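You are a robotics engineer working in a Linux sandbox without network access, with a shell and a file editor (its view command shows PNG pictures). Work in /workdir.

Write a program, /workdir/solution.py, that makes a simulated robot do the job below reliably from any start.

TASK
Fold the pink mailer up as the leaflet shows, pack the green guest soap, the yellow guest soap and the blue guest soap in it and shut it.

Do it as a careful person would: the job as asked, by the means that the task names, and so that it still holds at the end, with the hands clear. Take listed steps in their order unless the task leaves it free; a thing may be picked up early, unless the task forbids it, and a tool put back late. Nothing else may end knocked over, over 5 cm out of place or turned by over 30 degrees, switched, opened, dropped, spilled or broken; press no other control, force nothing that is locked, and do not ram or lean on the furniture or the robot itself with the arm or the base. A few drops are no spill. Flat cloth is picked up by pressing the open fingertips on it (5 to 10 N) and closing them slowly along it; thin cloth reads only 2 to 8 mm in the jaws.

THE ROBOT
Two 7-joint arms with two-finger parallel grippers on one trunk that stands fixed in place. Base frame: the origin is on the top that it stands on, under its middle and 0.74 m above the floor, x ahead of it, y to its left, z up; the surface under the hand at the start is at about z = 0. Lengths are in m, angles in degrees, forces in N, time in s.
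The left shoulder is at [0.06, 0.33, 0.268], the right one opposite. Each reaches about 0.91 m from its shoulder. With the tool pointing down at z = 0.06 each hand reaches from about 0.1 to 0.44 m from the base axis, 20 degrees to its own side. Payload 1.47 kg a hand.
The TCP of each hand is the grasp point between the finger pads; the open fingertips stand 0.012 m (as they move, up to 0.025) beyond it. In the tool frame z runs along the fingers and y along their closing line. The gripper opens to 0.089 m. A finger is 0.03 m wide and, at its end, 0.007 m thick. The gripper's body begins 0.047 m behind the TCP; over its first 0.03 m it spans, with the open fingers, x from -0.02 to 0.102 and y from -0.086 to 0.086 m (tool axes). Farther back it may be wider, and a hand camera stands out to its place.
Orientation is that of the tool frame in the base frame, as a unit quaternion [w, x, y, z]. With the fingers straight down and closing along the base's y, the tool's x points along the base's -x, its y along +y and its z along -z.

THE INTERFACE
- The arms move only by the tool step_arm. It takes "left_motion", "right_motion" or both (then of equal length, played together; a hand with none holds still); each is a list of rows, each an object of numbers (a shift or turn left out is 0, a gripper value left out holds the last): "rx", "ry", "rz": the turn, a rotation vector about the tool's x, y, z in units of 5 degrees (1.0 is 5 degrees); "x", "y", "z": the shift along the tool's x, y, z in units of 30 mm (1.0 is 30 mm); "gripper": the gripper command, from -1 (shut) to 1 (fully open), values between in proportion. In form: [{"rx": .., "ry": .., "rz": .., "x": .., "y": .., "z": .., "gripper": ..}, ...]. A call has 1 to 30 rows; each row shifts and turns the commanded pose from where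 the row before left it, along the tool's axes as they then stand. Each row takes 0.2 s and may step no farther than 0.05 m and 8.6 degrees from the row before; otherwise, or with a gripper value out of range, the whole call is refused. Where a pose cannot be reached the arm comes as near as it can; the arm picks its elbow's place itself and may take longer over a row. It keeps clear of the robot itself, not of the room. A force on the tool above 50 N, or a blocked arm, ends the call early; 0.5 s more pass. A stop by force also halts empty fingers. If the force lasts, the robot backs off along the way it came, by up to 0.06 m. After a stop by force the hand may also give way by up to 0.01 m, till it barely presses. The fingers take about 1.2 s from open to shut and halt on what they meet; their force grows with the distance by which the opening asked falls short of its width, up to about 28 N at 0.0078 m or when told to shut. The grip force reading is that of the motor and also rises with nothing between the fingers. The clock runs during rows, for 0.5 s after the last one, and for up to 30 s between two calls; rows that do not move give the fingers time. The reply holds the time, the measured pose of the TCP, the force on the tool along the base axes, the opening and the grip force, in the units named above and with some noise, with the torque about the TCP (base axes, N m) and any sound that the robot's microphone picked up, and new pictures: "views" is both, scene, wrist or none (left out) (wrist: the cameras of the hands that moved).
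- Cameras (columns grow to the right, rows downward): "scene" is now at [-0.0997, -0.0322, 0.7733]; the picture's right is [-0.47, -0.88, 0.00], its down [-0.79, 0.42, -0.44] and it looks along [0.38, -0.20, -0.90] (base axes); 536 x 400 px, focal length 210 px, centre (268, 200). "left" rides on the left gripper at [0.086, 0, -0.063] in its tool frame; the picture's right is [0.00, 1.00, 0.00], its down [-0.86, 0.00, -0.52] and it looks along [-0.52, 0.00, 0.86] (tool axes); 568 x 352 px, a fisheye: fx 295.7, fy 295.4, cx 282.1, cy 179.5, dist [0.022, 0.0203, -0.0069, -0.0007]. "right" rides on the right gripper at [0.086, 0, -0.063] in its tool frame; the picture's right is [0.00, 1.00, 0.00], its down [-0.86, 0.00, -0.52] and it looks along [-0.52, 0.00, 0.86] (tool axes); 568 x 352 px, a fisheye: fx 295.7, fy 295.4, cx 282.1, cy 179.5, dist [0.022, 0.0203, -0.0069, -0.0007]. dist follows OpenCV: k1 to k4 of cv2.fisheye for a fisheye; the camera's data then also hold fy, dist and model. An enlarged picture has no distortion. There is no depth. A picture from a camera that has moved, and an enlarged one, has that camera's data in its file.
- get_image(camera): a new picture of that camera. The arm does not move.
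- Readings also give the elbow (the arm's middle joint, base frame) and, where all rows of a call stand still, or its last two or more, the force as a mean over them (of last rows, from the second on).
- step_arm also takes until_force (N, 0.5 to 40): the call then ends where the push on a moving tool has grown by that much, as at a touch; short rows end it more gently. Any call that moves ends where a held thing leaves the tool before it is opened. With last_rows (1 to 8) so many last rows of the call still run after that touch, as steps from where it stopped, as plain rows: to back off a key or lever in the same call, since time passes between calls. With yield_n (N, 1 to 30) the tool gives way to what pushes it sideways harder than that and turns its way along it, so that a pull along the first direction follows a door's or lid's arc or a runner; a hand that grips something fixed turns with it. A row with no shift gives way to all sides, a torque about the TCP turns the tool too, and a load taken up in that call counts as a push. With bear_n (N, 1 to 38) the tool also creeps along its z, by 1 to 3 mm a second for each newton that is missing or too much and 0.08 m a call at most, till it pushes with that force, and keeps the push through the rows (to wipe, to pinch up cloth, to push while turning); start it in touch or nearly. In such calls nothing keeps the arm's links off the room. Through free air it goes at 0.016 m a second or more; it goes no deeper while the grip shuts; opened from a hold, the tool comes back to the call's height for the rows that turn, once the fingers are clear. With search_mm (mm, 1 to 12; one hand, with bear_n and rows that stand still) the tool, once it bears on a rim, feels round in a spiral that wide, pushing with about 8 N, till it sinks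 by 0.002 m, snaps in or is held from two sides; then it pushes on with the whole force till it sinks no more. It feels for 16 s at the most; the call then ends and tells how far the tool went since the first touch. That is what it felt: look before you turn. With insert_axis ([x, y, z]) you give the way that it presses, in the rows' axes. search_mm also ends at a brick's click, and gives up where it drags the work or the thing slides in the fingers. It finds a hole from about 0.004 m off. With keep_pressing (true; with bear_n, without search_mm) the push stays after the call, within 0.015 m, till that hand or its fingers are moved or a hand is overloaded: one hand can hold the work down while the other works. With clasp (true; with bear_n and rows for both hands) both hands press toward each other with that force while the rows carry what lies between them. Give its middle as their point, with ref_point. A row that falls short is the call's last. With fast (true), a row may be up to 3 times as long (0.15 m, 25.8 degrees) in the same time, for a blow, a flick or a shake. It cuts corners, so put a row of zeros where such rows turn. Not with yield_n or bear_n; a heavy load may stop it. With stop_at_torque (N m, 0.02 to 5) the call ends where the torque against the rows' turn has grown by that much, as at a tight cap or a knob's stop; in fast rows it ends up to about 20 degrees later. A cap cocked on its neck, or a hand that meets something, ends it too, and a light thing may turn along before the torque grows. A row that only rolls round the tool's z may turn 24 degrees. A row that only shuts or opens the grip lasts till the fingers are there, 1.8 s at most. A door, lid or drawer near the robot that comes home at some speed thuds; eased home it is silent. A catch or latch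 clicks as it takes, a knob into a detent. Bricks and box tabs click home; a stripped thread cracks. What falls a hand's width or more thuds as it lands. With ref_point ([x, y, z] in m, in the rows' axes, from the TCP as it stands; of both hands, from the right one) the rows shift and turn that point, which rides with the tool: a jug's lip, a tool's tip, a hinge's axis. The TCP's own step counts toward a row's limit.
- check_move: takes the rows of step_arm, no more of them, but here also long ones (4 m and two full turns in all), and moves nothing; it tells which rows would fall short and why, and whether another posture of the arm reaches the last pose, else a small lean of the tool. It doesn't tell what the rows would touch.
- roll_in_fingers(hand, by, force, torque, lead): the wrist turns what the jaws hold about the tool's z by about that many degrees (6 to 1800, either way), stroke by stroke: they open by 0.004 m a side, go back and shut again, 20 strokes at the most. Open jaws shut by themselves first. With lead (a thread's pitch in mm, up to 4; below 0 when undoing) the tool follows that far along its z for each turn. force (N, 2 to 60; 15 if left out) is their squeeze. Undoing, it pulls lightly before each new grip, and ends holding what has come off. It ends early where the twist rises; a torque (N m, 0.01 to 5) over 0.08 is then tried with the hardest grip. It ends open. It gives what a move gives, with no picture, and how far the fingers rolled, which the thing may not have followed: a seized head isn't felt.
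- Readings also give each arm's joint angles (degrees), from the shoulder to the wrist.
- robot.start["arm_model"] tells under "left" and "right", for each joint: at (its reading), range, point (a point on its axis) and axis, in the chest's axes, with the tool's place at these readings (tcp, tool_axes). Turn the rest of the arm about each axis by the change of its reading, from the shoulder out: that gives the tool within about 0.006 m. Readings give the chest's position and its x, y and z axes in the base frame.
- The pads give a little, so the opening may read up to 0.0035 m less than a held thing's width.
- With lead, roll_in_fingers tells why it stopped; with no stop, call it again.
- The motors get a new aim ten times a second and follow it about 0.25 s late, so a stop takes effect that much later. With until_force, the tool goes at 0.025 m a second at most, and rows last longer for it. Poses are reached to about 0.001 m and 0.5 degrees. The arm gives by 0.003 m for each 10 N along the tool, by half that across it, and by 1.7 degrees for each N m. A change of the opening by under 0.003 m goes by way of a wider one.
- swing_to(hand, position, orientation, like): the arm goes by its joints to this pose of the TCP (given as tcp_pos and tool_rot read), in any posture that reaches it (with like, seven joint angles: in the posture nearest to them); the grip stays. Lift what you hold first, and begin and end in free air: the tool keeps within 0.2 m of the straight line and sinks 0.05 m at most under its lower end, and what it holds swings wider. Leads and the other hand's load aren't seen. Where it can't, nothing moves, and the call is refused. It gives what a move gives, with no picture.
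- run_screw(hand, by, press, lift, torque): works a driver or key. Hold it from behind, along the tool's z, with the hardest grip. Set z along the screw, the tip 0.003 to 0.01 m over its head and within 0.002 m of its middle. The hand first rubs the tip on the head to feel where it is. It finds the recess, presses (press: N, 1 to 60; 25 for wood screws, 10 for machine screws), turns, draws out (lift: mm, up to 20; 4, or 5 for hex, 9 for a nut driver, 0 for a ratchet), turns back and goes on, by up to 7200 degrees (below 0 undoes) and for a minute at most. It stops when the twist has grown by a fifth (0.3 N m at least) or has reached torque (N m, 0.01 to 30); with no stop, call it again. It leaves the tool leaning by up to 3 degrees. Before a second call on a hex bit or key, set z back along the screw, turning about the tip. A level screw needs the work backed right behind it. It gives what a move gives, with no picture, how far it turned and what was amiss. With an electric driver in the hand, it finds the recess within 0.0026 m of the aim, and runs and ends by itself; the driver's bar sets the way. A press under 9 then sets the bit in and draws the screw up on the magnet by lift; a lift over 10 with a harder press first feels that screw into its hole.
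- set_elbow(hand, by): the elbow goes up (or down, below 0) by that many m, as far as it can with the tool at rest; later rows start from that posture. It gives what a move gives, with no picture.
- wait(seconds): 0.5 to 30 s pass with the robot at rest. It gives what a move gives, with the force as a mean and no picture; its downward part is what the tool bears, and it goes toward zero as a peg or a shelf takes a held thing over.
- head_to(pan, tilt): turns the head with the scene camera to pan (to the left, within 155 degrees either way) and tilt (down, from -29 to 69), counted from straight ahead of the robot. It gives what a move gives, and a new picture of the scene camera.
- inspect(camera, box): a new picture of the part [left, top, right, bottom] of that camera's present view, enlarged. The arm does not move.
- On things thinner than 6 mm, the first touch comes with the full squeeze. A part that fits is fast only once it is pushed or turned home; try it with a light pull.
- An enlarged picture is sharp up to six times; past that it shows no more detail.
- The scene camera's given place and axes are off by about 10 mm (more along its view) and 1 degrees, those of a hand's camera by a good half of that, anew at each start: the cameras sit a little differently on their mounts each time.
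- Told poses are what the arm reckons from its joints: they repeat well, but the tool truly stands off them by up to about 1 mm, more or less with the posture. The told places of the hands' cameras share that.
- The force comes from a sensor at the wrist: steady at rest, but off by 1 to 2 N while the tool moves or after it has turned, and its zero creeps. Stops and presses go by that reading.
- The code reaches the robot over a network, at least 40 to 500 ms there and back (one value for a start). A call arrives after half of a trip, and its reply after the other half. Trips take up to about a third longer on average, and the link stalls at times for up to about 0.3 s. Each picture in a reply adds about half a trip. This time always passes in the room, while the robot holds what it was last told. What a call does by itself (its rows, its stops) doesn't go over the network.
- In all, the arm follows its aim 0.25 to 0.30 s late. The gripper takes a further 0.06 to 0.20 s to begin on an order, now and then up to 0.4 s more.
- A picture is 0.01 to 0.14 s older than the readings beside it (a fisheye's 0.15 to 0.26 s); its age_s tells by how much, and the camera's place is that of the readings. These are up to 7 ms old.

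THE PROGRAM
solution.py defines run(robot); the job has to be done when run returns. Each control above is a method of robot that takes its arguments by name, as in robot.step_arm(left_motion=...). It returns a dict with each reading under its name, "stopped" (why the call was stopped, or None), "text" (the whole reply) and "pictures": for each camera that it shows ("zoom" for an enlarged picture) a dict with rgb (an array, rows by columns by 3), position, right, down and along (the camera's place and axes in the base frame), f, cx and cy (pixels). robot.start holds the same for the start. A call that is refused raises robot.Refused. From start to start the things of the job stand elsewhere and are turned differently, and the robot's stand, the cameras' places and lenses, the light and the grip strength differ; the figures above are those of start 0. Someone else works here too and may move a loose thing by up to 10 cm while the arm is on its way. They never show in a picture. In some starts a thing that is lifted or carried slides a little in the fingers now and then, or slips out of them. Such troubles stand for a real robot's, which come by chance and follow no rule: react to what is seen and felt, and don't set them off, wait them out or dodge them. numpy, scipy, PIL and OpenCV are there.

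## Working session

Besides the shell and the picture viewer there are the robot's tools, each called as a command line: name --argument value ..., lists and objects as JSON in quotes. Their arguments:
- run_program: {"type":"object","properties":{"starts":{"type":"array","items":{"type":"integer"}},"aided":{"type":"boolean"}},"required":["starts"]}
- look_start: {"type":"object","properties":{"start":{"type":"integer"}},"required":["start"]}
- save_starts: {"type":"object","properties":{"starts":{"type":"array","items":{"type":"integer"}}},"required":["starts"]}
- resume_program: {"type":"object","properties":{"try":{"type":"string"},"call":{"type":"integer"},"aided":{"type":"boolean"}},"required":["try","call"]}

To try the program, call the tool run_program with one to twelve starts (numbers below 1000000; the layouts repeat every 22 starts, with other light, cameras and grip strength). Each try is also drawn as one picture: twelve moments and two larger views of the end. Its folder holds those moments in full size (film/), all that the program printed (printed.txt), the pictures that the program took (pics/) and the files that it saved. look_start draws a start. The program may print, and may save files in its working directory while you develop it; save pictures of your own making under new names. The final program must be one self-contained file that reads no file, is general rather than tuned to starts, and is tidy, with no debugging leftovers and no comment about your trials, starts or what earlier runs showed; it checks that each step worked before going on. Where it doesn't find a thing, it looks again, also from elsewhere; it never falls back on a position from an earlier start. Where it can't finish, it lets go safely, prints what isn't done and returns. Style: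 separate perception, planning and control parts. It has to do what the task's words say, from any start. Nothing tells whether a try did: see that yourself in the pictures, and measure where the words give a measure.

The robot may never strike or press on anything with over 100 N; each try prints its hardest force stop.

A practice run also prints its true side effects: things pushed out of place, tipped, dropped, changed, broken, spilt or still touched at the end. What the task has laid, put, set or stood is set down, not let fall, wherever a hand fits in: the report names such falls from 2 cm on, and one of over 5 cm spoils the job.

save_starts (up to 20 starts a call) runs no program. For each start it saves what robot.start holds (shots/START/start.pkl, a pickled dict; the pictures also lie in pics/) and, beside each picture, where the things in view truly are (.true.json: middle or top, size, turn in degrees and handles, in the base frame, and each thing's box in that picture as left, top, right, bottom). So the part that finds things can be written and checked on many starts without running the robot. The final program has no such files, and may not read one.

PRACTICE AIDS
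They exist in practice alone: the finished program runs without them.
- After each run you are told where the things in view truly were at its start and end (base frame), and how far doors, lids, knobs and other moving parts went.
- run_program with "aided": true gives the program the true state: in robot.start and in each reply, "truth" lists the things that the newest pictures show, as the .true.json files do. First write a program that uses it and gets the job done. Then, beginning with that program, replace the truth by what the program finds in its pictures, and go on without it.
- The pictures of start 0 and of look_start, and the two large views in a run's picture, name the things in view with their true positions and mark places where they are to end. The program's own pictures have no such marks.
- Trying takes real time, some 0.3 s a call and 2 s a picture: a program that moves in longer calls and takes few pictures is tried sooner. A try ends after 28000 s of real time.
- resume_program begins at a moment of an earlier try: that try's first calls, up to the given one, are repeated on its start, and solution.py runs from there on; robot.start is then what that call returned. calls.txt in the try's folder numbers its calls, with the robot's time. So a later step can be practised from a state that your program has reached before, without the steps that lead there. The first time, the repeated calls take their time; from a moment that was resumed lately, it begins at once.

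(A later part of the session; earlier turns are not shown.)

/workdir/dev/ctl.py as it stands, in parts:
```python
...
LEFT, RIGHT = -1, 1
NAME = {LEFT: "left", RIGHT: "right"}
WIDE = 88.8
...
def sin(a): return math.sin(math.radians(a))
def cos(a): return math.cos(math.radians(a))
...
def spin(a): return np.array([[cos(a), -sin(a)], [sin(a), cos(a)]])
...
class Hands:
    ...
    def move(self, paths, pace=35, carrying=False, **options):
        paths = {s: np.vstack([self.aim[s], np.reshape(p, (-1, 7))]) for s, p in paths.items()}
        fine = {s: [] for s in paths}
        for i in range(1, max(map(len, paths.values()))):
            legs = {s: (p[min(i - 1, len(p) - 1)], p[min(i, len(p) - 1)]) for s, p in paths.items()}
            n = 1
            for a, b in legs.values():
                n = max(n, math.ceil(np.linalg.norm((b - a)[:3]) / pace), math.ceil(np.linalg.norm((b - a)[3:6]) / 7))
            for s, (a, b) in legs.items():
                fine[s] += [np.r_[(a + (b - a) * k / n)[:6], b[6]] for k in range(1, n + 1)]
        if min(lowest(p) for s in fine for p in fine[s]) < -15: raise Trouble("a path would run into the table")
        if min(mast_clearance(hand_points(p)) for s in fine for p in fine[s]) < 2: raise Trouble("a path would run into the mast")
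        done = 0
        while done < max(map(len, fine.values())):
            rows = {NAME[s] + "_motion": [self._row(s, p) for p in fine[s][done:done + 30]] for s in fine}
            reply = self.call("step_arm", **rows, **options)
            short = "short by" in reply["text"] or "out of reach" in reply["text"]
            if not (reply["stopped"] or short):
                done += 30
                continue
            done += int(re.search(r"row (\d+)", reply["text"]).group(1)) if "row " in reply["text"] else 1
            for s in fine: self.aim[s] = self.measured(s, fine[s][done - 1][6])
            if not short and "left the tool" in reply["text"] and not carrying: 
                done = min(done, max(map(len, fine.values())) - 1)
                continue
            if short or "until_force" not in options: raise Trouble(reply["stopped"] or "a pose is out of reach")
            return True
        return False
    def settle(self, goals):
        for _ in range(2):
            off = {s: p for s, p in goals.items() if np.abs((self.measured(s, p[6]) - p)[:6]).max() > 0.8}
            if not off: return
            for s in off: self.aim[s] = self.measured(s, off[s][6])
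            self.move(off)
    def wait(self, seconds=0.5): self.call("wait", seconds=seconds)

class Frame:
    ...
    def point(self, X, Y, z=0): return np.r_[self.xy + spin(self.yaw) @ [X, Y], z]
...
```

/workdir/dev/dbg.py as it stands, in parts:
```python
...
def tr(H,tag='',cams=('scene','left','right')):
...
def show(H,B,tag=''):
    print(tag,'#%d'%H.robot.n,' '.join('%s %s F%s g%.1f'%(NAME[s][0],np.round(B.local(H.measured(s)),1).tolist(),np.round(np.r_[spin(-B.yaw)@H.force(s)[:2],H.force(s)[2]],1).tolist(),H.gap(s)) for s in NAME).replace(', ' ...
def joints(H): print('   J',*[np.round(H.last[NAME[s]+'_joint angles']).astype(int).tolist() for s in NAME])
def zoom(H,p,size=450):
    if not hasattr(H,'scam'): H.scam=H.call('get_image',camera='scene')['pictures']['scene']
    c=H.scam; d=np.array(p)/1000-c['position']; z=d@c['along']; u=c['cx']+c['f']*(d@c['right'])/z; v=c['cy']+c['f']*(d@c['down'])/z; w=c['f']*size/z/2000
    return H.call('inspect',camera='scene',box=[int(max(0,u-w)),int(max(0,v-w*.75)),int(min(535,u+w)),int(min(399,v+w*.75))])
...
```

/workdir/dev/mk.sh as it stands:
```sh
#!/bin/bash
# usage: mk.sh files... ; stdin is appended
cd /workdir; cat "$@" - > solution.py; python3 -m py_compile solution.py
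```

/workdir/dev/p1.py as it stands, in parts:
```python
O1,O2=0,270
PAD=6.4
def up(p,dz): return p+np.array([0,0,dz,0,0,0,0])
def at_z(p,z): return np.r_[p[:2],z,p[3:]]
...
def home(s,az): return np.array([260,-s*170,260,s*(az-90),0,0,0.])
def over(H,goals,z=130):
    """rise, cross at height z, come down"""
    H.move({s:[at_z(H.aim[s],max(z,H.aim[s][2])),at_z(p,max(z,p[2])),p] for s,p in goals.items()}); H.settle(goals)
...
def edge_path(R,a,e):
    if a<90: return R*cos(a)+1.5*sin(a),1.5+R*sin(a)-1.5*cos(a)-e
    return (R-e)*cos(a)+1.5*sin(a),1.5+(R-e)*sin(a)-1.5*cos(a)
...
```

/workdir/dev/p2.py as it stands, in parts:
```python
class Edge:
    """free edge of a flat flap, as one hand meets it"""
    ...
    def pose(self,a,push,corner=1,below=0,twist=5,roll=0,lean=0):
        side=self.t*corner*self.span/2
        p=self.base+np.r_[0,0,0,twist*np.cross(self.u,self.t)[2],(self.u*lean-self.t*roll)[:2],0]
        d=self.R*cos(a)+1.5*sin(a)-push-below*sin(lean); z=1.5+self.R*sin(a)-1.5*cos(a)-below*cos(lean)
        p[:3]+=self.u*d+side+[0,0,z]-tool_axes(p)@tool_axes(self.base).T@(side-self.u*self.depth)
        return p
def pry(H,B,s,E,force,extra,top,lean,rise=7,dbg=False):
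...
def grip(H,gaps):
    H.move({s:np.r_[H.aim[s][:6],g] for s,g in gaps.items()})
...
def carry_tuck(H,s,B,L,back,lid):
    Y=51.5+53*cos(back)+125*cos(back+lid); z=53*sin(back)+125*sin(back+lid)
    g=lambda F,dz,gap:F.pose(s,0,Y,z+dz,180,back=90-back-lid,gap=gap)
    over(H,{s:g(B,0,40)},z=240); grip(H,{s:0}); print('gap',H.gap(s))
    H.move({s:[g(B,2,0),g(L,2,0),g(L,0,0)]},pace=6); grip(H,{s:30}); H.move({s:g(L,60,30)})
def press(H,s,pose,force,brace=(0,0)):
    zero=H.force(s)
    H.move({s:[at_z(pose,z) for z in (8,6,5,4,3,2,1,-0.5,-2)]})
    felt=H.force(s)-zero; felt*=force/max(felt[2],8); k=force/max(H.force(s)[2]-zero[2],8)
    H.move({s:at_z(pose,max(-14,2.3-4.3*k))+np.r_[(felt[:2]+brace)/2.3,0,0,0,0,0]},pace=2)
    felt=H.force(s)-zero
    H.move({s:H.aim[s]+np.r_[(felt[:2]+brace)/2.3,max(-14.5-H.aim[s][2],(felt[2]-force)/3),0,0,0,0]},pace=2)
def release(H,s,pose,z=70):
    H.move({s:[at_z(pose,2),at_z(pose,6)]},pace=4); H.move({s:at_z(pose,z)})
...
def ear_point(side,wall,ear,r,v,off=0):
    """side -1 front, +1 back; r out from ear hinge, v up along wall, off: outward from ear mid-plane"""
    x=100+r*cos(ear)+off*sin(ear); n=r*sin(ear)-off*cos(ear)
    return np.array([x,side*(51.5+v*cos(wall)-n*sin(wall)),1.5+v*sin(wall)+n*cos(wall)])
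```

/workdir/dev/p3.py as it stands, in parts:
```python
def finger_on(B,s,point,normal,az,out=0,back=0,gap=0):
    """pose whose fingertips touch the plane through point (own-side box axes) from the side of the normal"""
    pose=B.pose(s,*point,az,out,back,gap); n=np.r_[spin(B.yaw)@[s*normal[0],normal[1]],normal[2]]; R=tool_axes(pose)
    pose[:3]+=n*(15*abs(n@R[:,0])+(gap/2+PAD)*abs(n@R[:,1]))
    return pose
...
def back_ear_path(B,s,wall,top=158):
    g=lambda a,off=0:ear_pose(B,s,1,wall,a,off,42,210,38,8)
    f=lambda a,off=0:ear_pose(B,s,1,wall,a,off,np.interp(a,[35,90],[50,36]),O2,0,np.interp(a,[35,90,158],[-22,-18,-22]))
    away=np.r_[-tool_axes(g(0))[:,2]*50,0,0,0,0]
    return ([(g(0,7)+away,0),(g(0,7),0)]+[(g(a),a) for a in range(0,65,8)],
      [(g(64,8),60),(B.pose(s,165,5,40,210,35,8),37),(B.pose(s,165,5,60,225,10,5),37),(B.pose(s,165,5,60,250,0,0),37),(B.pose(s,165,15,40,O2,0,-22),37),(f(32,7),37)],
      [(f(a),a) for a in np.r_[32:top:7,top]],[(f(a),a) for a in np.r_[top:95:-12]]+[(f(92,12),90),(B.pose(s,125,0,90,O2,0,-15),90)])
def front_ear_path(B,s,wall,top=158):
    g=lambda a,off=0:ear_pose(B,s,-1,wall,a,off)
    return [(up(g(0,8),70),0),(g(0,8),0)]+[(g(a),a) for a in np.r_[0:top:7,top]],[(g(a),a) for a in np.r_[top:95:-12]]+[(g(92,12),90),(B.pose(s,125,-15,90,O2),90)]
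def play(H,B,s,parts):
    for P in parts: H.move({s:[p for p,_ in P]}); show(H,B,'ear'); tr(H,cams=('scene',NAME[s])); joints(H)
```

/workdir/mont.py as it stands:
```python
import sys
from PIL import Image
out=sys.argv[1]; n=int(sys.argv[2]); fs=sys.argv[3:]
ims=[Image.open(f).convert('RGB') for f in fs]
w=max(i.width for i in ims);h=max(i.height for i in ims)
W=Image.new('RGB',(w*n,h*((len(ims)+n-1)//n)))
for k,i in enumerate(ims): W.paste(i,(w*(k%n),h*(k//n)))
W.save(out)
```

```bash
cd /workdir
cat >> dev/p3.py <<'EOF'
def restore(H,B,s):
    tip=lambda r,a:B.pose(s,60,51.5+r*cos(a),r*sin(a),O2,at=(15,0,0))
    H.move({s:[at_z(H.aim[s],230),tip(245,65),tip(185,62)]}); H.move({s:[tip(185,a) for a in np.r_[66:100:4,100]]}); show(H,B,'lid'); tr(H,cams=('scene','left'))
    H.move({s:[tip(185,a) for a in np.r_[96:80:-4]]+[tip(230,82)]})
    f=lambda Y,z:B.pose(s,70,Y-15,z,O2)
    H.move({s:[f(-75,230),f(-75,42)]}); H.move({s:f(-50,42)},pace=5); show(H,B,'fw'); tr(H,cams=('scene',NAME[s])); H.move({s:[f(-58,42),f(-70,42),f(-70,80)]})
def side_lift(H,B,s):
    E=Edge(B,s,(103.2,-29),(1,0),(0,-1),111,O2,0,PAD,30)
    over(H,{s:up(E.pose(0,-5),10)},z=80); joints(H)
    pry(H,B,s,E,3.5,0,60,8,dbg=True)
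    H.move({s:[E.pose(a,1,-1,7,0) for a in np.r_[64:96:5]]}); show(H,B,'95'); tr(H,cams=('scene',NAME[s]))
    H.move({s:[E.pose(a,1,-1,7,0) for a in np.r_[88:40:-8]]+[E.pose(42,-15,-1,0,0)]})
EOF
dev/mk.sh dev/ctl.py dev/dbg.py dev/p1.py dev/p2.py dev/p3.py <<'EOF'
def main(H):
    B=tr(H); H.aim[LEFT][6]=WIDE
    H.move({LEFT:up(H.aim[LEFT],25)},pace=5); hold=B.pose(LEFT,70,-25,12,O2,gap=WIDE); H.settle({LEFT:hold}); press(H,LEFT,hold,20)
    restore(H,B,RIGHT); B=tr(H)
    side_lift(H,B,RIGHT); tr(H); zoom(H,B.point(50,0,50),350)
EOF
```

```text
(no output)
```

resume_program --try "043_start16" --call 217 --aided true

```text
start 16: the program ran to its end; ended at 413 s after 44 calls; force stops 0; side effects: mailer is still touched; mailer left side is still touched; picture: runs/045_start16/film.png
truly, at the start (base frame, m): pink mailer middle [0.143, -0.045, 0.002], turned -88.0 degrees; green guest soap middle [0.342, 0.171, 0.01], turned -135.0 degrees; pink mailer inside top [0.147, -0.045, 0.003], turned -88.0 degrees; yellow guest soap middle [0.182, 0.256, 0.01], turned 6.0 degrees; blue guest soap middle [0.217, -0.326, 0.01], turned 120.0 degrees; mailer leaflet middle [0.503, -0.093, 0.133], turned -92.0 degrees; coffee soap bar middle [0.378, 0.33, 0.029], turned -92.0 degrees; pink mailer right lid wing middle [0.303, -0.15, 0.002], turned to 0.0 degrees (shut 90.0, open 0.0); pink mailer left lid wing middle [0.294, 0.072, 0.002], turned to 0.0 degrees (shut 90.0, open 0.0); pink mailer right back ear middle [0.225, -0.164, 0.002], turned to 0.0 degrees (shut 90.0, open 0.0); pink mailer tuck flap middle [0.371, -0.036, 0.002], turned to -0.0 degrees (shut 90.0, open 0.0); pink mailer lid middle [0.298, -0.039, 0.002], turned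 to -0.0 degrees (shut 90.0, open 0.0); pink mailer back wall middle [0.222, -0.042, 0.002], turned to -0.0 degrees (shut 90.0, open 0.0); pink mailer left back ear middle [0.215, 0.08, 0.002], turned to 0.0 degrees (shut 90.0, open 0.0); pink mailer right outer wall middle [0.149, -0.175, 0.002], turned to -0.0 degrees (shut 90.0, open 0.0); pink mailer right wall top middle [0.15, -0.205, 0.002], turned to 0.0 degrees (shut 90.0, open 0.0)
truly, at the end (base frame, m): pink mailer middle [0.261, 0.066, 0.002], turned -90.0 degrees; pink mailer inside top [0.265, 0.066, 0.003], turned -90.0 degrees; yellow guest soap middle [0.176, 0.283, 0.01], turned 32.0 degrees; blue guest soap middle [0.217, -0.326, 0.01], turned 120.0 degrees; pink mailer left front ear middle [0.204, 0.188, 0.026], turned to -2.8 degrees (shut 90.0, open 0.0); pink mailer right inner wall middle [0.262, -0.098, 0.061], turned to 1.3 degrees (shut 90.0, open 0.0); pink mailer left outer wall middle [0.26, 0.196, 0.002], turned to 0.0 degrees (shut 90.0, open 0.0); pink mailer front wall middle [0.205, 0.066, 0.027], turned to 80.6 degrees (shut 90.0, open 0.0); pink mailer right wall top middle [0.262, -0.078, 0.041], turned to 1.3 degrees (shut 90.0, open 0.0); pink mailer left wall top middle [0.26, 0.226, 0.002], turned to 0.3 degrees (shut 90.0, open 0.0); pink mailer left back ear middle [0.318, 0.189, 0.026], turned to -1.1 degrees (shut 90.0, open 0.0); pink mailer back wall middle [0.319, 0.067, 0.028], turned to 77.0 degrees (shut 90.0, open 0.0); pink mailer right outer wall middle [0.262, -0.056, 0.02], turned to 43.5 degrees (shut 90.0, open 0.0); pink mailer left inner wall middle [0.26, 0.255, 0.002], turned to -0.0 degrees (shut 90.0, open 0.0); pink mailer right front ear middle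 [0.228, -0.036, 0.03], turned to 84.3 degrees (shut 90.0, open 0.0); pink mailer left lid wing middle [0.328, 0.178, 0.104], turned to -0.4 degrees (shut 90.0, open 0.0)
truly, parts that move: pink mailer right lid wing turns from 90 (shut) to 0 (open) degrees: 0 at the start, 0 to 0 on the way, 0 at the end; pink mailer left lid wing turns from 90 (shut) to 0 (open) degrees: 0 at the start, -0.5 to 0 on the way, -0.4 at the end; pink mailer right back ear turns from 90 (shut) to 0 (open) degrees: 0 at the start, -1.2 to 150.4 on the way, 81.1 at the end; pink mailer tuck flap turns from 90 (shut) to 0 (open) degrees: -0 at the start, -0 to 2.7 on the way, 1.5 at the end; pink mailer lid turns from 90 (shut) to 0 (open) degrees: -0 at the start, -0 to 9.7 on the way, 8.1 at the end; pink mailer back wall turns from 90 (shut) to 0 (open) degrees: -0 at the start, -0 to 92.7 on the way, 77 at the end; pink mailer left back ear turns from 90 (shut) to 0 (open) degrees: 0 at the start, -1.2 to 0 on the way, -1.1 at the end; pink mailer right outer wall turns from 90 (shut) to 0 (open) degrees: -0 at the start, -0 to 87.4 on the way, 43.5 at the end
   T  #3 ([0.261, 0.066, 0.002], -90.0, 0) BW=64 FW=74 L=8 LFE=-3 RBE=81 RFE=84
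lid #10 l [-70.2,-24.8,2.6] F[-1.0,-0.5,17.3] g89.1 r [60.5,35.3,181.1] F[-0.2,2.8,-0.9] g0.0
   T  #12 ([0.26, 0.066, 0.002], -90.0, 0) BW=93 FW=74 L=10 LFE=-3 TF=3
fw #15 l [-70.1,-24.5,2.6] F[-1.2,0.6,17.3] g89.1 r [70.6,-65.4,41.3] F[0.7,-3.7,1.0] g0.0
   T  #17 ([0.261, 0.066, 0.002], -90.0, 0) BW=78 FW=93 LFE=-3 RBE=81 RFE=84
   T  #21 ([0.261, 0.066, 0.002], -90.0, 0) BW=78 FW=81 L=8 LFE=-3 RBE=81 RFE=84
   J [52, -8, -5, 171, -2, 17, -131] [36, -19, 12, 174, 9, 24, -137]
   bear 6.6 4.0
   edge off 0.5 push 1.6
pry #26 l [-70.0,-24.1,2.5] F[-1.1,1.1,16.2] g89.1 r [220.8,-30.4,3.1] F[2.2,-0.6,-0.1] g0.0
   T  #27 ([0.261, 0.066, 0.002], -90.0, 0) BW=78 FW=81 LFE=-3 RBE=81 RFE=84 ROW=2
pry #28 l [-70.0,-24.0,2.5] F[-1.2,1.1,16.8] g89.1 r [220.6,-29.1,2.6] F[4.1,-1.2,0.1] g0.0
   T  #29 ([0.261, 0.066, 0.002], -90.0, 0) BW=78 FW=81 LFE=-3 RBE=81 RFE=84 ROW=2
pry #30 l [-70.0,-24.1,2.5] F[-1.0,1.2,16.9] g89.1 r [212.9,-28.7,32.5] F[1.2,0.5,-0.6] g0.0
   T  #31 ([0.261, 0.066, 0.002], -90.0, 0) BW=78 FW=81 LFE=-3 RFE=84 RIW=7 ROW=13 RWT=8
pry #32 l [-70.0,-24.1,2.5] F[-1.3,1.0,17.3] g89.1 r [197.3,-29.0,60.3] F[1.1,-0.0,-0.9] g0.0
   T  #33 ([0.261, 0.066, 0.002], -90.0, 0) BW=78 FW=81 LFE=-3 RFE=84 RIW=9 ROW=28 RWT=10
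pry #34 l [-70.0,-24.1,2.5] F[-1.2,0.9,16.9] g89.1 r [165.9,-28.8,90.1] F[1.4,0.5,0.2] g0.0
   T  #35 ([0.261, 0.066, 0.002], -90.0, 0) BW=78 FW=81 LFE=-3 RFE=84 RIW=10 ROW=50 RWT=10
95 #36 l [-70.0,-24.1,2.5] F[-1.1,1.2,17.1] g89.1 r [102.6,-29.5,105.7] F[0.7,0.1,-0.4] g0.0
   T  #38 ([0.261, 0.066, 0.002], -90.0, 0) BW=77 FW=81 LFE=-3 RFE=89 RIW=7 ROW=87 RWT=8
   T  #42 ([0.261, 0.066, 0.002], -90.0, 0) BW=77 FW=81 LFE=-3 RFE=84 ROW=44
```

```bash
cd /workdir && cat >> dev/p3.py <<'EOF'
def roll_point(b,r=43):
    t=(b-90)/2
    return 103.2-7*sin(t)+r*cos(b)+1.5*sin(b),54.5+7*cos(t)+r*sin(b)-1.5*cos(b)
def side_roll(H,B,s,Y=-10):
    G=50
    c=lambda X,z,g=G:B.pose(s,X,Y,z,O2,gap=g)
    far=lambda X,z:c(X+G/2+PAD,z)
    flap=lambda a,off=0:far(103.2+111*cos(a)+1.5+off,111*sin(a)-7)
    H.move({s:[up(flap(42,12),30)]}); grip(H,{s:G}); H.move({s:flap(42,12)})
    def st(tag): show(H,B,tag); tr(H,cams=('scene',NAME[s]))
    H.move({s:[flap(a) for a in range(42,92,6)]+[far(*roll_point(b)) for b in range(100,141,8)]}); st('140')
    H.move({s:[far(*roll_point(b,np.interp(b,[140,180],[43,47]))) for b in range(148,181,8)]}); st('180')
    H.move({s:[c(80.5,z) for z in (54,48,42,36)]}); st('205'); zoom(H,B.point(80,0,30),250)
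    H.move({s:[c(81,z) for z in (31,27)]}); st('217')
    for g,z in ((38,21),(26,17),(14,15)):
        H.move({s:c(105.5-g/2,z,H.aim[s][6])},pace=4); grip(H,{s:g}); st('g%d'%g)
    H.move({s:c(99.7,15,14)}); grip(H,{s:0}); st('shut'); zoom(H,B.point(80,0,30),250)
    grip(H,{s:25}); st('open')
EOF
dev/mk.sh dev/ctl.py dev/dbg.py dev/p1.py dev/p2.py dev/p3.py <<'EOF'
def main(H):
    B=tr(H); H.aim[LEFT][6]=WIDE
    H.move({LEFT:up(H.aim[LEFT],25)},pace=5); hold=B.pose(LEFT,80,-20,12,O2,gap=WIDE); H.settle({LEFT:hold}); press(H,LEFT,hold,20)
    side_roll(H,B,RIGHT)
    H.move({RIGHT:[up(H.aim[RIGHT],100),home(RIGHT,O2)]}); tr(H); zoom(H,B.point(80,0,30),250)
EOF
```

```text
(no output)
```

resume_program --try "045_start16" --call 259 --aided true

```text
start 16: the program ran to its end; ended at 460 s after 51 calls; force stops 0; side effects: mailer is still touched; mailer left side is still touched; picture: runs/046_start16/film.png
truly, at the start (base frame, m): pink mailer middle [0.143, -0.045, 0.002], turned -88.0 degrees; green guest soap middle [0.342, 0.171, 0.01], turned -135.0 degrees; pink mailer inside top [0.147, -0.045, 0.003], turned -88.0 degrees; yellow guest soap middle [0.182, 0.256, 0.01], turned 6.0 degrees; blue guest soap middle [0.217, -0.326, 0.01], turned 120.0 degrees; mailer leaflet middle [0.503, -0.093, 0.133], turned -92.0 degrees; coffee soap bar middle [0.378, 0.33, 0.029], turned -92.0 degrees; pink mailer right lid wing middle [0.303, -0.15, 0.002], turned to 0.0 degrees (shut 90.0, open 0.0); pink mailer left lid wing middle [0.294, 0.072, 0.002], turned to 0.0 degrees (shut 90.0, open 0.0); pink mailer right back ear middle [0.225, -0.164, 0.002], turned to 0.0 degrees (shut 90.0, open 0.0); pink mailer tuck flap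 middle [0.371, -0.036, 0.002], turned to -0.0 degrees (shut 90.0, open 0.0); pink mailer lid middle [0.298, -0.039, 0.002], turned to -0.0 degrees (shut 90.0, open 0.0); pink mailer back wall middle [0.222, -0.042, 0.002], turned to -0.0 degrees (shut 90.0, open 0.0); pink mailer left back ear middle [0.215, 0.08, 0.002], turned to 0.0 degrees (shut 90.0, open 0.0); pink mailer right outer wall middle [0.149, -0.175, 0.002], turned to -0.0 degrees (shut 90.0, open 0.0); pink mailer right wall top middle [0.15, -0.205, 0.002], turned to 0.0 degrees (shut 90.0, open 0.0)
truly, at the end (base frame, m): pink mailer middle [0.26, 0.062, 0.002], turned -89.0 degrees; green guest soap middle [0.251, 0.5, 0.01], turned -135.0 degrees; pink mailer inside top [0.264, 0.062, 0.003], turned -89.0 degrees; yellow guest soap middle [0.175, 0.283, 0.01], turned 33.0 degrees; blue guest soap middle [0.217, -0.326, 0.01], turned 120.0 degrees; pink mailer left outer wall middle [0.258, 0.192, 0.002], turned to -0.0 degrees (shut 90.0, open 0.0); pink mailer left front ear middle [0.201, 0.183, 0.026], turned to -2.8 degrees (shut 90.0, open 0.0); pink mailer left wall top middle [0.258, 0.221, 0.002], turned to 0.3 degrees (shut 90.0, open 0.0); pink mailer left back ear middle [0.315, 0.185, 0.026], turned to -1.0 degrees (shut 90.0, open 0.0); pink mailer front wall middle [0.204, 0.061, 0.027], turned to 79.8 degrees (shut 90.0, open 0.0); pink mailer left inner wall middle [0.257, 0.25, 0.002], turned to -0.0 degrees (shut 90.0, open 0.0); pink mailer back wall middle [0.317, 0.062, 0.028], turned to 78.2 degrees (shut 90.0, open 0.0); pink mailer left lid wing middle [0.325, 0.174, 0.104], turned to -0.4 degrees (shut 90.0, open 0.0); pink mailer lid middle [0.326, 0.062, 0.103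], turned to 7.5 degrees (shut 90.0, open 0.0); pink mailer right front ear middle [0.227, -0.041, 0.03], turned to 84.3 degrees (shut 90.0, open 0.0); pink mailer right back ear middle [0.297, -0.041, 0.031], turned to 81.2 degrees (shut 90.0, open 0.0)
truly, parts that move: pink mailer right lid wing turns from 90 (shut) to 0 (open) degrees: 0 at the start, 0 to 0 on the way, 0 at the end; pink mailer left lid wing turns from 90 (shut) to 0 (open) degrees: 0 at the start, -0.5 to 0 on the way, -0.4 at the end; pink mailer right back ear turns from 90 (shut) to 0 (open) degrees: 0 at the start, 0 to 101.3 on the way, 81.2 at the end; pink mailer tuck flap turns from 90 (shut) to 0 (open) degrees: -0 at the start, -0 to 2.7 on the way, 1.5 at the end; pink mailer lid turns from 90 (shut) to 0 (open) degrees: -0 at the start, -0 to 9.7 on the way, 7.5 at the end; pink mailer back wall turns from 90 (shut) to 0 (open) degrees: -0 at the start, -0 to 92.7 on the way, 78.2 at the end; pink mailer left back ear turns from 90 (shut) to 0 (open) degrees: 0 at the start, -1.1 to 0 on the way, -1 at the end; pink mailer right outer wall turns from 90 (shut) to 0 (open) degrees: -0 at the start, -0 to 92.1 on the way, 89.6 at the end
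   T  #3 ([0.261, 0.066, 0.002], -90.0, 0) BW=77 FW=81 LFE=-3 RFE=84 ROW=44
140 #12 l [-79.7,-19.4,2.6] F[-1.0,0.1,18.0] g89.1 r [99.5,-10.1,90.3] F[0.8,1.0,1.3] g50.1
   T  #14 ([0.259, 0.067, 0.002], -90.0, 0) FW=80 LFE=-3 RBE=97 RFE=101 RIW=14 ROW=92 RWT=30
180 #15 l [-79.7,-19.4,2.6] F[-0.8,0.0,18.1] g89.1 r [82.7,-9.7,61.7] F[0.7,0.7,1.9] g50.1
   T  #17 ([0.259, 0.067, 0.002], -90.0, 0) FW=80 LFE=-3 RBE=100 RFE=101 RIW=22 ROW=92 RWT=62
205 #18 l [-79.7,-19.4,2.6] F[-1.2,0.0,18.0] g89.1 r [80.1,-9.4,37.4] F[0.1,0.3,2.2] g50.4
   T  #20 ([0.259, 0.067, 0.002], -90.0, 0) FW=80 LFE=-3 RBE=101 RFE=98 RIW=48 ROW=92 RWT=67
217 #22 l [-79.7,-19.4,2.6] F[-0.8,0.0,17.8] g89.1 r [81.4,-9.9,27.6] F[-0.5,0.8,1.8] g50.1
   T  #24 ([0.259, 0.067, 0.002], -90.0, 0) FW=80 LFE=-3 RBE=98 RFE=95 RIW=61 ROW=91 RWT=65
g38 #26 l [-79.7,-19.4,2.6] F[-0.9,0.1,18.0] g89.1 r [86.6,-9.7,21.2] F[-0.7,-0.1,-0.4] g38.7
   T  #28 ([0.259, 0.067, 0.002], -90.0, 0) FW=80 LFE=-3 RBE=89 RFE=89 RIW=78 ROW=88 RWT=63
g26 #30 l [-79.7,-19.4,2.6] F[-0.9,0.0,17.9] g89.1 r [91.9,-9.9,17.3] F[-1.8,0.2,0.3] g26.7
   T  #32 ([0.259, 0.067, 0.002], -90.0, 0) BW=77 FW=80 LFE=-3 RBE=89 RFE=89 RIW=99 ROW=89 RWT=58
  #33 stopped in row 2 (right hand): the held thing left the tool; the commanded pose is now the measured one
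g14 #35 l [-80.0,-19.5,2.8] F[-0.2,-0.1,2.6] g88.8 r [99.5,-10.1,15.0] F[2.5,1.0,1.8] g18.3
   T  #37 ([0.259, 0.063, 0.002], -90.0, 0) FW=80 LFE=-3 RBE=90 RFE=89 RIW=113 ROW=90 RWT=55
shut #39 l [-80.0,-19.5,2.8] F[-0.5,-0.2,2.6] g88.8 r [100.6,-10.1,14.7] F[2.7,1.3,0.0] g9.3
   T  #41 ([0.259, 0.066, 0.002], -90.0, 0) BW=79 FW=80 LFE=-3 RBE=90 RFE=90 RIW=122 ROW=90 RWT=58
open #43 l [-79.6,-19.5,2.8] F[0.4,-0.7,2.1] g88.8 r [98.7,-10.0,15.0] F[-0.6,0.6,0.8] g25.2
   T  #45 ([0.259, 0.066, 0.002], -90.0, 0) BW=79 FW=80 LFE=-3 RBE=89 RFE=89 RIW=113 ROW=90 RWT=52
   T  #49 ([0.26, 0.062, 0.002], -89.0, 0) BW=78 FW=80 L=8 LFE=-3 RBE=81 RFE=84
```

```bash
cd /workdir && python3 mont.py pics/m1.png 3 runs/046_start16/pics/*zoom.png
```

```text
(no output)
```

View /workdir/pics/m1.png

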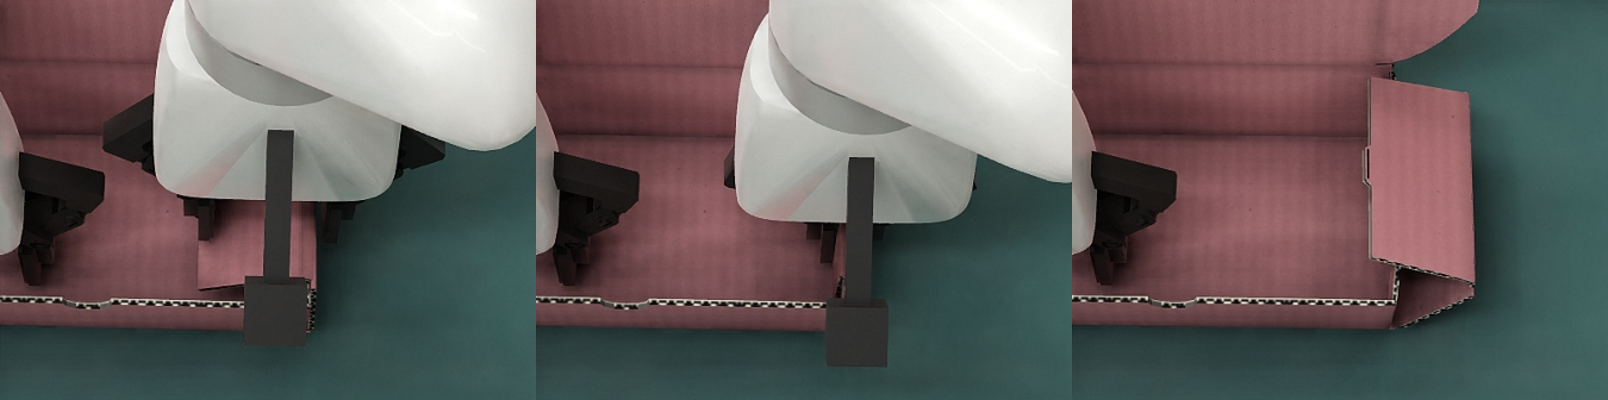

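```bash
cd /workdir
cat >> dev/p3.py <<'EOF'
def ear_pose(B,s,side,wall,a,off=0,r=36,az=O2,out=0,back=0):
    p=ear_point(side,wall,a,r,np.interp(a,[70,130],[22,15 if side>0 else 8]),1.5+off); n=ear_point(side,wall,a,0,0,1)-ear_point(side,wall,a,0,0,0)
    return finger_on(B,s,p,n,az,out,back)
def front_over(H,B,h,rest):
    l=-h
    hold=B.pose(h,45,16,12,O2,back=-6,gap=WIDE)
    def tip(a,e,dY=0):
        d,z=edge_path(53,a,e); return B.pose(l,70,-51.5-d-15+dY,z,O2)
    over(H,{h:hold,l:tip(rest,18,-6)},z=220)
    press(H,h,hold,30,spin(B.yaw)@[0,-5])
    H.move({l:[tip(a,np.interp(a,[60,90],[18,8]),2) for a in np.r_[rest:146:6,149]]}); H.wait(30); tr(H,cams=('scene',NAME[l]))
    H.move({l:[tip(a,7) for a in np.r_[140:70:-12]]+[tip(70,-20)]}); release(H,h,hold)
def back_over(H,B,h,rest):
    l=-h
    hold=B.pose(h,200,10,12,O2,gap=0)
    tip=lambda r,a,dz=0,lean=0:B.pose(l,-30,51.5+r*cos(a)+1.5*sin(a),1.5+r*sin(a)-1.5*cos(a)+dz,O2,back=lean,at=(15,0,0))
    over(H,{h:hold,l:tip(200,rest-4,-10,0)},z=230); joints(H)
    press(H,h,hold,25)
    H.move({l:[tip(195,a,-7) for a in np.r_[rest:90:6]]+[tip(188-(a-90)*.5,a) for a in np.r_[90:141:5]]})
    H.move({l:[tip(100,136),tip(65,131),tip(48,128)]},pace=15)
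    H.move({l:[tip(48,a) for a in (134,140,146,150)]}); show(H,B,'149'); H.wait(30); tr(H,cams=('scene',NAME[h]))
    H.move({l:[tip(48,140),tip(48,130),tip(100,132),tip(170,125),tip(182,105),tip(187,90),tip(195,80),tip(240,80)]},pace=15); release(H,h,hold)
def side_lift(H,B,s):
    E=Edge(B,s,(103.2,-29),(1,0),(0,-1),111,O2,0,PAD,30)
    over(H,{s:up(E.pose(0,-5),10)},z=80)
    pry(H,B,s,E,3.5,0,60,8)
    H.move({s:[E.pose(a,1,-1,7,0) for a in np.r_[64:96:5,88:40:-8]]+[E.pose(42,-15,-1,0,0)]})
def side_roll(H,B,s,hold,Y=-10):
    G=40
    c=lambda X,z,g=G:B.pose(s,X,Y,z,O2,gap=g)
    far=lambda X,z:c(X+G/2+PAD,z)
    flap=lambda a,off=0:far(103.2+111*cos(a)+1.5+off,111*sin(a)-7)
    H.move({s:[up(flap(42,12),30)]}); grip(H,{s:G}); H.move({s:flap(42,12)})
    def st(tag): show(H,B,tag); tr(H,cams=('scene',NAME[s]))
    H.move({s:[flap(a) for a in range(42,92,6)]+[far(*roll_point(b)) for b in range(100,181,8)]}); st('180')
    H.move({s:[c(86,z) for z in (54,48,42,37)]}); st('205'); release(H,-s,hold,20)
    for g,z in ((30,32),(22,27),(16,20),(12,13)):
        H.move({s:[c(105.5-g/2,H.aim[s][2]-1,H.aim[s][6]),c(105.5-g/2,H.aim[s][2]-2,g),c(105.5-g/2,z,g)]},pace=1.5); st('g%d'%g)
    H.move({s:c(99.7,12,12)}); grip(H,{s:0}); st('shut')
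    H.move({s:c(99.7,5,0)},pace=2); st('down')
    grip(H,{s:25}); st('open')
EOF
dev/mk.sh dev/ctl.py dev/dbg.py dev/p1.py dev/p2.py dev/p3.py <<'EOF'
def main(H):
    B=tr(H); front_over(H,B,RIGHT,78); H.move({s:[at_z(H.aim[s],230),home(s,O2)] for s in NAME}); B=tr(H)
    carry_tuck(H,LEFT,B,Frame(262,65,-90),78,8); H.move({LEFT:at_z(H.aim[LEFT],240)}); grip(H,{LEFT:0}); B=tr(H)
    back_over(H,B,RIGHT,84); B=tr(H); bw=fw=87
    hold=B.pose(LEFT,80,-20,12,O2,gap=WIDE); P=back_ear_path(B,RIGHT,bw)
    over(H,{LEFT:hold},z=240); over(H,{RIGHT:P[0][0][0]},z=240); press(H,LEFT,hold,20)
    play(H,B,RIGHT,[sum(P,[])]); play(H,B,RIGHT,[sum(front_ear_path(B,RIGHT,fw),[])])
    restore(H,B,RIGHT); B=tr(H); side_lift(H,B,RIGHT); B=tr(H)
    side_roll(H,B,RIGHT,hold)
    H.move({RIGHT:[up(H.aim[RIGHT],100),home(RIGHT,O2)]}); tr(H); zoom(H,B.point(80,0,30),250)
EOF
```

```text
(no output)
```

resume_program --try "042_start16" --call 177 --aided true

```text
start 16: the program crashed; ended at 553 s after 122 calls; force stops 0; side effects: none; picture: runs/047_start16/film.png
truly, at the start (base frame, m): pink mailer middle [0.143, -0.045, 0.002], turned -88.0 degrees; green guest soap middle [0.342, 0.171, 0.01], turned -135.0 degrees; pink mailer inside top [0.147, -0.045, 0.003], turned -88.0 degrees; yellow guest soap middle [0.182, 0.256, 0.01], turned 6.0 degrees; blue guest soap middle [0.217, -0.326, 0.01], turned 120.0 degrees; mailer leaflet middle [0.503, -0.093, 0.133], turned -92.0 degrees; coffee soap bar middle [0.378, 0.33, 0.029], turned -92.0 degrees; pink mailer right lid wing middle [0.303, -0.15, 0.002], turned to 0.0 degrees (shut 90.0, open 0.0); pink mailer left lid wing middle [0.294, 0.072, 0.002], turned to 0.0 degrees (shut 90.0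, open 0.0); pink mailer right back ear middle [0.225, -0.164, 0.002], turned to 0.0 degrees (shut 90.0, open 0.0); pink mailer tuck flap middle [0.371, -0.036, 0.002], turned to -0.0 degrees (shut 90.0, open 0.0); pink mailer lid middle [0.298, -0.039, 0.002], turned to -0.0 degrees (shut 90.0, open 0.0); pink mailer back wall middle [0.222, -0.042, 0.002], turned to -0.0 degrees (shut 90.0, open 0.0); pink mailer left back ear middle [0.215, 0.08, 0.002], turned to 0.0 degrees (shut 90.0, open 0.0); pink mailer right outer wall middle [0.149, -0.175, 0.002], turned to -0.0 degrees (shut 90.0, open 0.0); pink mailer right wall top middle [0.15, -0.205, 0.002], turned to 0.0 degrees (shut 90.0, open 0.0)
truly, at the end (base frame, m): pink mailer middle [0.262, 0.038, 0.002], turned -91.0 degrees; green guest soap middle [0.251, 0.5, 0.01], turned -135.0 degrees; pink mailer inside top [0.266, 0.038, 0.003], turned -91.0 degrees; yellow guest soap middle [0.173, 0.283, 0.01], turned 33.0 degrees; blue guest soap middle [0.217, -0.326, 0.01], turned 120.0 degrees; pink mailer left front ear middle [0.205, 0.161, 0.026], turned to -12.7 degrees (shut 90.0, open 0.0); pink mailer left outer wall middle [0.264, 0.168, 0.002], turned to 0.9 degrees (shut 90.0, open 0.0); pink mailer left wall top middle [0.264, 0.198, 0.002], turned to 1.0 degrees (shut 90.0, open 0.0); pink mailer left back ear middle [0.322, 0.159, 0.026], turned to -8.3 degrees (shut 90.0, open 0.0); pink mailer right lid wing middle [0.32, -0.074, 0.105], turned to 0.0 degrees (shut 90.0, open 0.0); pink mailer left inner wall middle [0.264, 0.227, 0.004], turned to 1.0 degrees (shut 90.0, open 0.0); pink mailer right inner wall middle [0.26, -0.074, 0.059], turned to 66.5 degrees (shut 90.0, open 0.0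); pink mailer right wall top middle [0.259, -0.098, 0.047], turned to 40.3 degrees (shut 90.0, open 0.0); pink mailer front wall middle [0.208, 0.039, 0.028], turned to 86.0 degrees (shut 90.0, open 0.0); pink mailer left lid wing middle [0.324, 0.148, 0.105], turned to -0.4 degrees (shut 90.0, open 0.0); pink mailer tuck flap middle [0.322, 0.037, 0.177], turned to 1.4 degrees (shut 90.0, open 0.0)
truly, parts that move: pink mailer right lid wing turns from 90 (shut) to 0 (open) degrees: 0 at the start, 0 to 0 on the way, 0 at the end; pink mailer left lid wing turns from 90 (shut) to 0 (open) degrees: 0 at the start, -0.5 to 0 on the way, -0.4 at the end; pink mailer right back ear turns from 90 (shut) to 0 (open) degrees: 0 at the start, -19.3 to 107.4 on the way, 90 at the end; pink mailer tuck flap turns from 90 (shut) to 0 (open) degrees: -0 at the start, -0 to 8.4 on the way, 1.4 at the end; pink mailer lid turns from 90 (shut) to 0 (open) degrees: -0 at the start, -0 to 11.8 on the way, 7.5 at the end; pink mailer back wall turns from 90 (shut) to 0 (open) degrees: -0 at the start, -0 to 144.5 on the way, 79.8 at the end; pink mailer left back ear turns from 90 (shut) to 0 (open) degrees: 0 at the start, -19.3 to 0 on the way, -8.3 at the end; pink mailer right outer wall turns from 90 (shut) to 0 (open) degrees: -0 at the start, -0 to 92.9 on the way, 90.5 at the end
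 [-80.8,-20.7,19.8] F[0.3,-0.1,-0.3] g88.5 r [90.1,-8.4,37.0] F[4.0,0.8,11.4] g36.0
   T  #101 ([0.262, 0.08, 0.002], -90.0, 0) FW=83 LBE=-8 LFE=-13 RBE=93 RFE=93 RIW=100 ROW=91 RWT=71
g22 #102 l [-80.8,-20.7,19.8] F[0.3,-0.3,0.0] g88.5 r [90.6,-8.1,36.8] F[2.1,-3.2,20.8] g34.8
   T  #104 ([0.262, 0.08, 0.002], -90.0, 0) FW=83 LBE=-8 LFE=-13 RBE=93 RFE=93 RIW=102 ROW=91 RWT=70
g16 #105 l [-80.8,-20.7,19.8] F[0.3,-0.1,-0.3] g88.5 r [90.7,-7.2,31.9] F[-1.2,-3.0,23.0] g37.5
   T  #107 ([0.262, 0.08, 0.002], -90.0, 0) FW=83 LBE=-8 LFE=-13 RBE=93 RFE=93 RIW=103 ROW=91 RWT=70
g12 #108 l [-80.7,-20.7,19.8] F[0.3,-0.3,0.1] g88.5 r [95.3,-6.9,19.5] F[-3.7,1.2,10.8] g33.6
   T  #110 ([0.262, 0.074, 0.002], -90.0, 0) FW=83 LBE=-8 LFE=-13 RBE=90 RFE=90 RIW=109 ROW=90 RWT=70
shut #112 l [-80.7,-20.7,19.8] F[0.6,-0.2,-0.1] g88.5 r [96.0,-7.4,17.5] F[-2.1,1.8,10.1] g33.3
   T  #114 ([0.262, 0.073, 0.002], -90.0, 0) FW=83 LBE=-8 LFE=-13 RBE=90 RFE=90 RIW=110 ROW=90 RWT=70
down #115 l [-80.8,-20.7,19.8] F[0.5,-0.3,0.0] g88.5 r [95.5,-7.5,11.8] F[-2.1,1.5,13.2] g33.9
   T  #117 ([0.262, 0.073, 0.002], -90.0, 0) FW=83 LBE=-8 LFE=-13 RBE=90 RFE=90 RIW=109 ROW=90 RWT=71
open #118 l [-80.8,-20.7,19.8] F[0.7,-0.1,-0.4] g88.5 r [96.1,-7.6,11.8] F[-1.0,-0.6,13.0] g33.9
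   T  #120 ([0.262, 0.073, 0.002], -90.0, 0) FW=83 LBE=-8 LFE=-13 RBE=90 RFE=90 RIW=110 ROW=90 RWT=70
  #121 stopped in row 5 (right hand): the held thing left the tool; the commanded pose is now the measured one
Traceback (most recent call last):
  File "solution.py", line 196, in run
    try: main(H)
         ~~~~^^^
  File "solution.py", line 448, in main
    H.move({RIGHT:[up(H.aim[RIGHT],100),home(RIGHT,O2)]}); tr(H); zoom(H,B.point(80,0,30),250)
    ~~~~~~^^^^^^^^^^^^^^^^^^^^^^^^^^^^^^^^^^^^^^^^^^^^^^^
  File "solution.py", line 126, in move
    reply = self.call("step_arm", **rows, **options)
  File "solution.py", line 84, in call
    reply = getattr(self.robot, name)(**args)
  File "solution.py", line 162, in f
    r=getattr(s.r,name)(**k); s.n+=1
Refused: row 1 steps farther than a row can; nothing moved
```

```bash
cd /workdir && head -n 27 runs/047_start16/printed.txt | grep -v '  J ' | cut -c1-170; python3 mont.py pics/m1.png 3 runs/047_start16/pics/{27[2-5],278,291}_right.png 2>&1 | tail -1; ls runs/047_start16/pics | grep right.png | tail -10 | tr '\n' ' '
```

```text
   T  #3 ([0.248, 0.0, 0.002], -90.0, 0) L=8 LFE=-3 RFE=-3
   T  #13 ([0.249, 0.0, 0.002], -91.0, 0) BW=78 FW=146 L=8 LFE=-28 RFE=-28
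   T  #20 ([0.248, 0.0, 0.002], -91.0, 0) L=8 LFE=-13 RFE=-13
gap 2.7
   T  #31 ([0.261, 0.065, 0.002], -90.0, 0) BW=78 FW=88 L=7 RFE=-13
149 #39 l [31.2,29.7,33.2] F[-3.4,6.6,10.5] g0.0 r [199.8,10.9,1.8] F[2.1,-2.1,24.9] g0.0
   T  #42 ([0.26, 0.066, 0.002], -90.0, 0) BW=144 FW=87 L=8 LBE=-19 RBE=-19 RFE=-13
   T  #48 ([0.26, 0.066, 0.002], -90.0, 0) BW=86 FW=87 L=8 RBE=-8 RFE=-13
ear #57 l [-79.8,-19.2,2.2] F[-0.9,-2.3,22.2] g89.7 r [126.2,0.1,90.1] F[0.3,0.8,-0.1] g0.0
   T  #59 ([0.26, 0.066, 0.002], -90.0, 0) BW=78 FW=87 LBE=-8 LFE=-13 RBE=75 RFE=-13
ear #61 l [-79.8,-19.1,2.1] F[-0.6,-1.7,20.8] g89.7 r [126.0,-14.9,89.9] F[-0.2,0.7,-0.5] g0.0
   T  #63 ([0.26, 0.066, 0.002], -90.0, 0) BW=78 FW=83 LBE=-8 LFE=-13 RBE=75 RFE=82
lid #65 l [-79.6,-19.2,2.1] F[-0.0,-3.2,21.6] g89.7 r [62.3,36.0,183.0] F[0.7,5.1,-0.1] g0.0
   T  #67 ([0.259, 0.065, 0.002], -90.0, 0) BW=91 FW=83 L=10 LBE=-8 LFE=-13 TF=8
fw #70 l [-79.4,-19.0,1.9] F[1.0,-3.5,18.6] g89.7 r [71.3,-65.9,42.8] F[-0.0,-2.1,0.9] g0.0
   T  #72 ([0.26, 0.065, 0.002], -90.0, 0) BW=86 FW=93 LBE=-8 LFE=-13 RBE=75 RFE=82
   T  #76 ([0.26, 0.065, 0.002], -90.0, 0) BW=86 FW=88 L=8 LBE=-8 LFE=-13 RBE=75 RFE=82
   bear 6.6 2.5
   bear 7.3 3.7
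   edge off 0.2 push 2.3
   T  #87 ([0.26, 0.065, 0.002], -90.0, 0) BW=80 FW=85 LBE=-8 LFE=-13 RFE=82 ROW=39
180 #91 l [-80.1,-19.1,1.8] F[0.6,-1.5,17.9] g89.7 r [82.2,-10.1,60.8] F[0.4,0.7,1.4] g40.8
   T  #93 ([0.26, 0.065, 0.002], -90.0, 0) FW=84 LBE=-8 LFE=-13 RBE=89 RFE=89 RIW=11 ROW=86 RWT=78
205 #94 l [-80.1,-19.0,1.7] F[0.4,-1.5,17.9] g89.7 r [85.7,-9.6,49.0] F[8.4,-5.5,27.8] g46.8
FileNotFoundError: [Errno 2] No such file or directory: 'runs/047_start16/pics/27[2-5]_right.png'
311_right.png 317_right.png 320_right.png 325_right.png 328_right.png 331_right.png 334_right.png 338_right.png 341_right.png 344_right.png 
```

View /workdir/pics/m1.png

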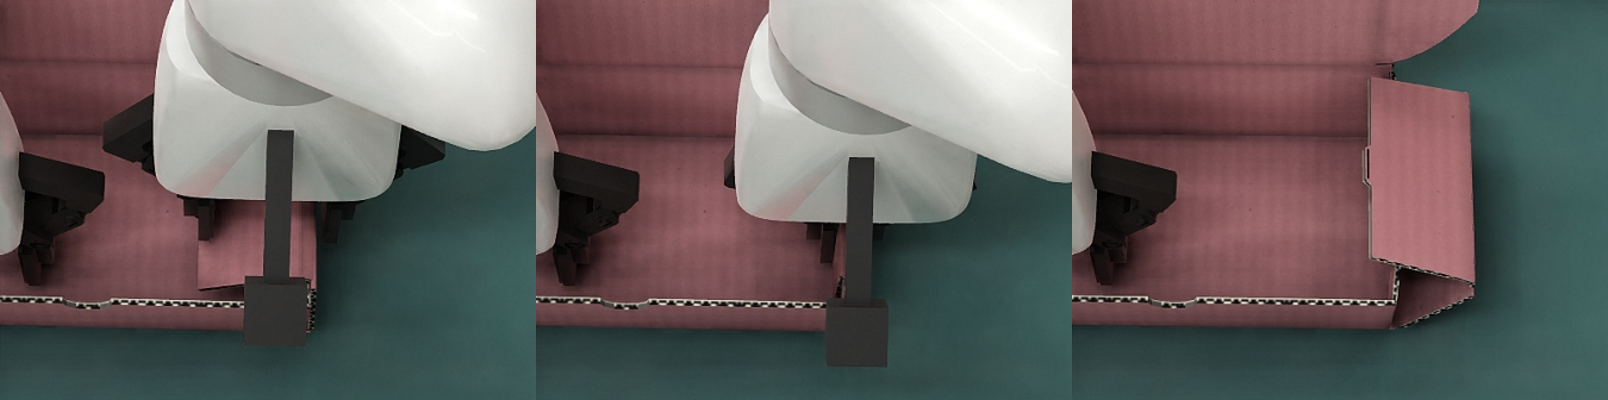

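```bash
cd /workdir && python3 - <<'EOF'
s=open('dev/ctl.py').read()
s=s.replace('''                done = min(done, max(map(len, fine.values())) - 1)
                continue
''','''                return self.move({s: fine[s][done - 1:] for s in fine}, pace, **options)
''')
open('dev/ctl.py','w').write(s)
s=open('dev/p3.py').read()
s=s.replace("top=158","top=172").replace("[(g(0,7)+away,0),(g(0,7),0)]","[(g(-8,6)+away,0),(g(-8,6),0)]").replace("[(up(g(0,8),70),0),(g(0,8),0)]","[(up(g(-12,8),70),0),(g(-12,8),0)]")
s=s.replace("[far(*roll_point(b)) for b in range(100,181,8)]}); st('180')","[far(*roll_point(b,np.interp(b,[100,180],[38,48]))) for b in range(100,181,8)]}); st('180')")
s=s.replace("H.move({s:[c(86,z) for z in (54,48,42,37)]}); st('205')","H.move({s:[c(82,z) for z in (54,48,42)]}); st('205')").replace("    G=40\n","    G=54\n")
s=s.replace("((30,32),(22,27),(16,20),(12,13))","((40,38),(28,33),(18,25),(13,13))")
open('dev/p3.py','w').write(s)
EOF
dev/mk.sh dev/ctl.py dev/dbg.py dev/p1.py dev/p2.py dev/p3.py <<'EOF'
def main(H):
    B=tr(H); bw=fw=87
    hold=B.pose(LEFT,80,-20,12,O2,gap=WIDE); P=back_ear_path(B,RIGHT,bw)
    over(H,{LEFT:hold},z=240); over(H,{RIGHT:P[0][0][0]},z=240); press(H,LEFT,hold,20)
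    for P in (P,front_ear_path(B,RIGHT,fw)):
        play(H,B,RIGHT,[sum(P[:-1],[])]); H.wait(5); play(H,B,RIGHT,P[-1:])
    side_lift(H,B,RIGHT); B=tr(H); restore(H,B,RIGHT); B=tr(H); H.move({RIGHT:up(H.aim[RIGHT],40)}); H.move({RIGHT:B.pose(RIGHT,220,-20,120,O2)})
    side_roll(H,B,RIGHT,hold)
    H.move({RIGHT:[up(H.aim[RIGHT],100),home(RIGHT,O2)]}); tr(H); zoom(H,B.point(80,0,30),250)
def joints(H): pass
EOF
```

```text
(no output)
```

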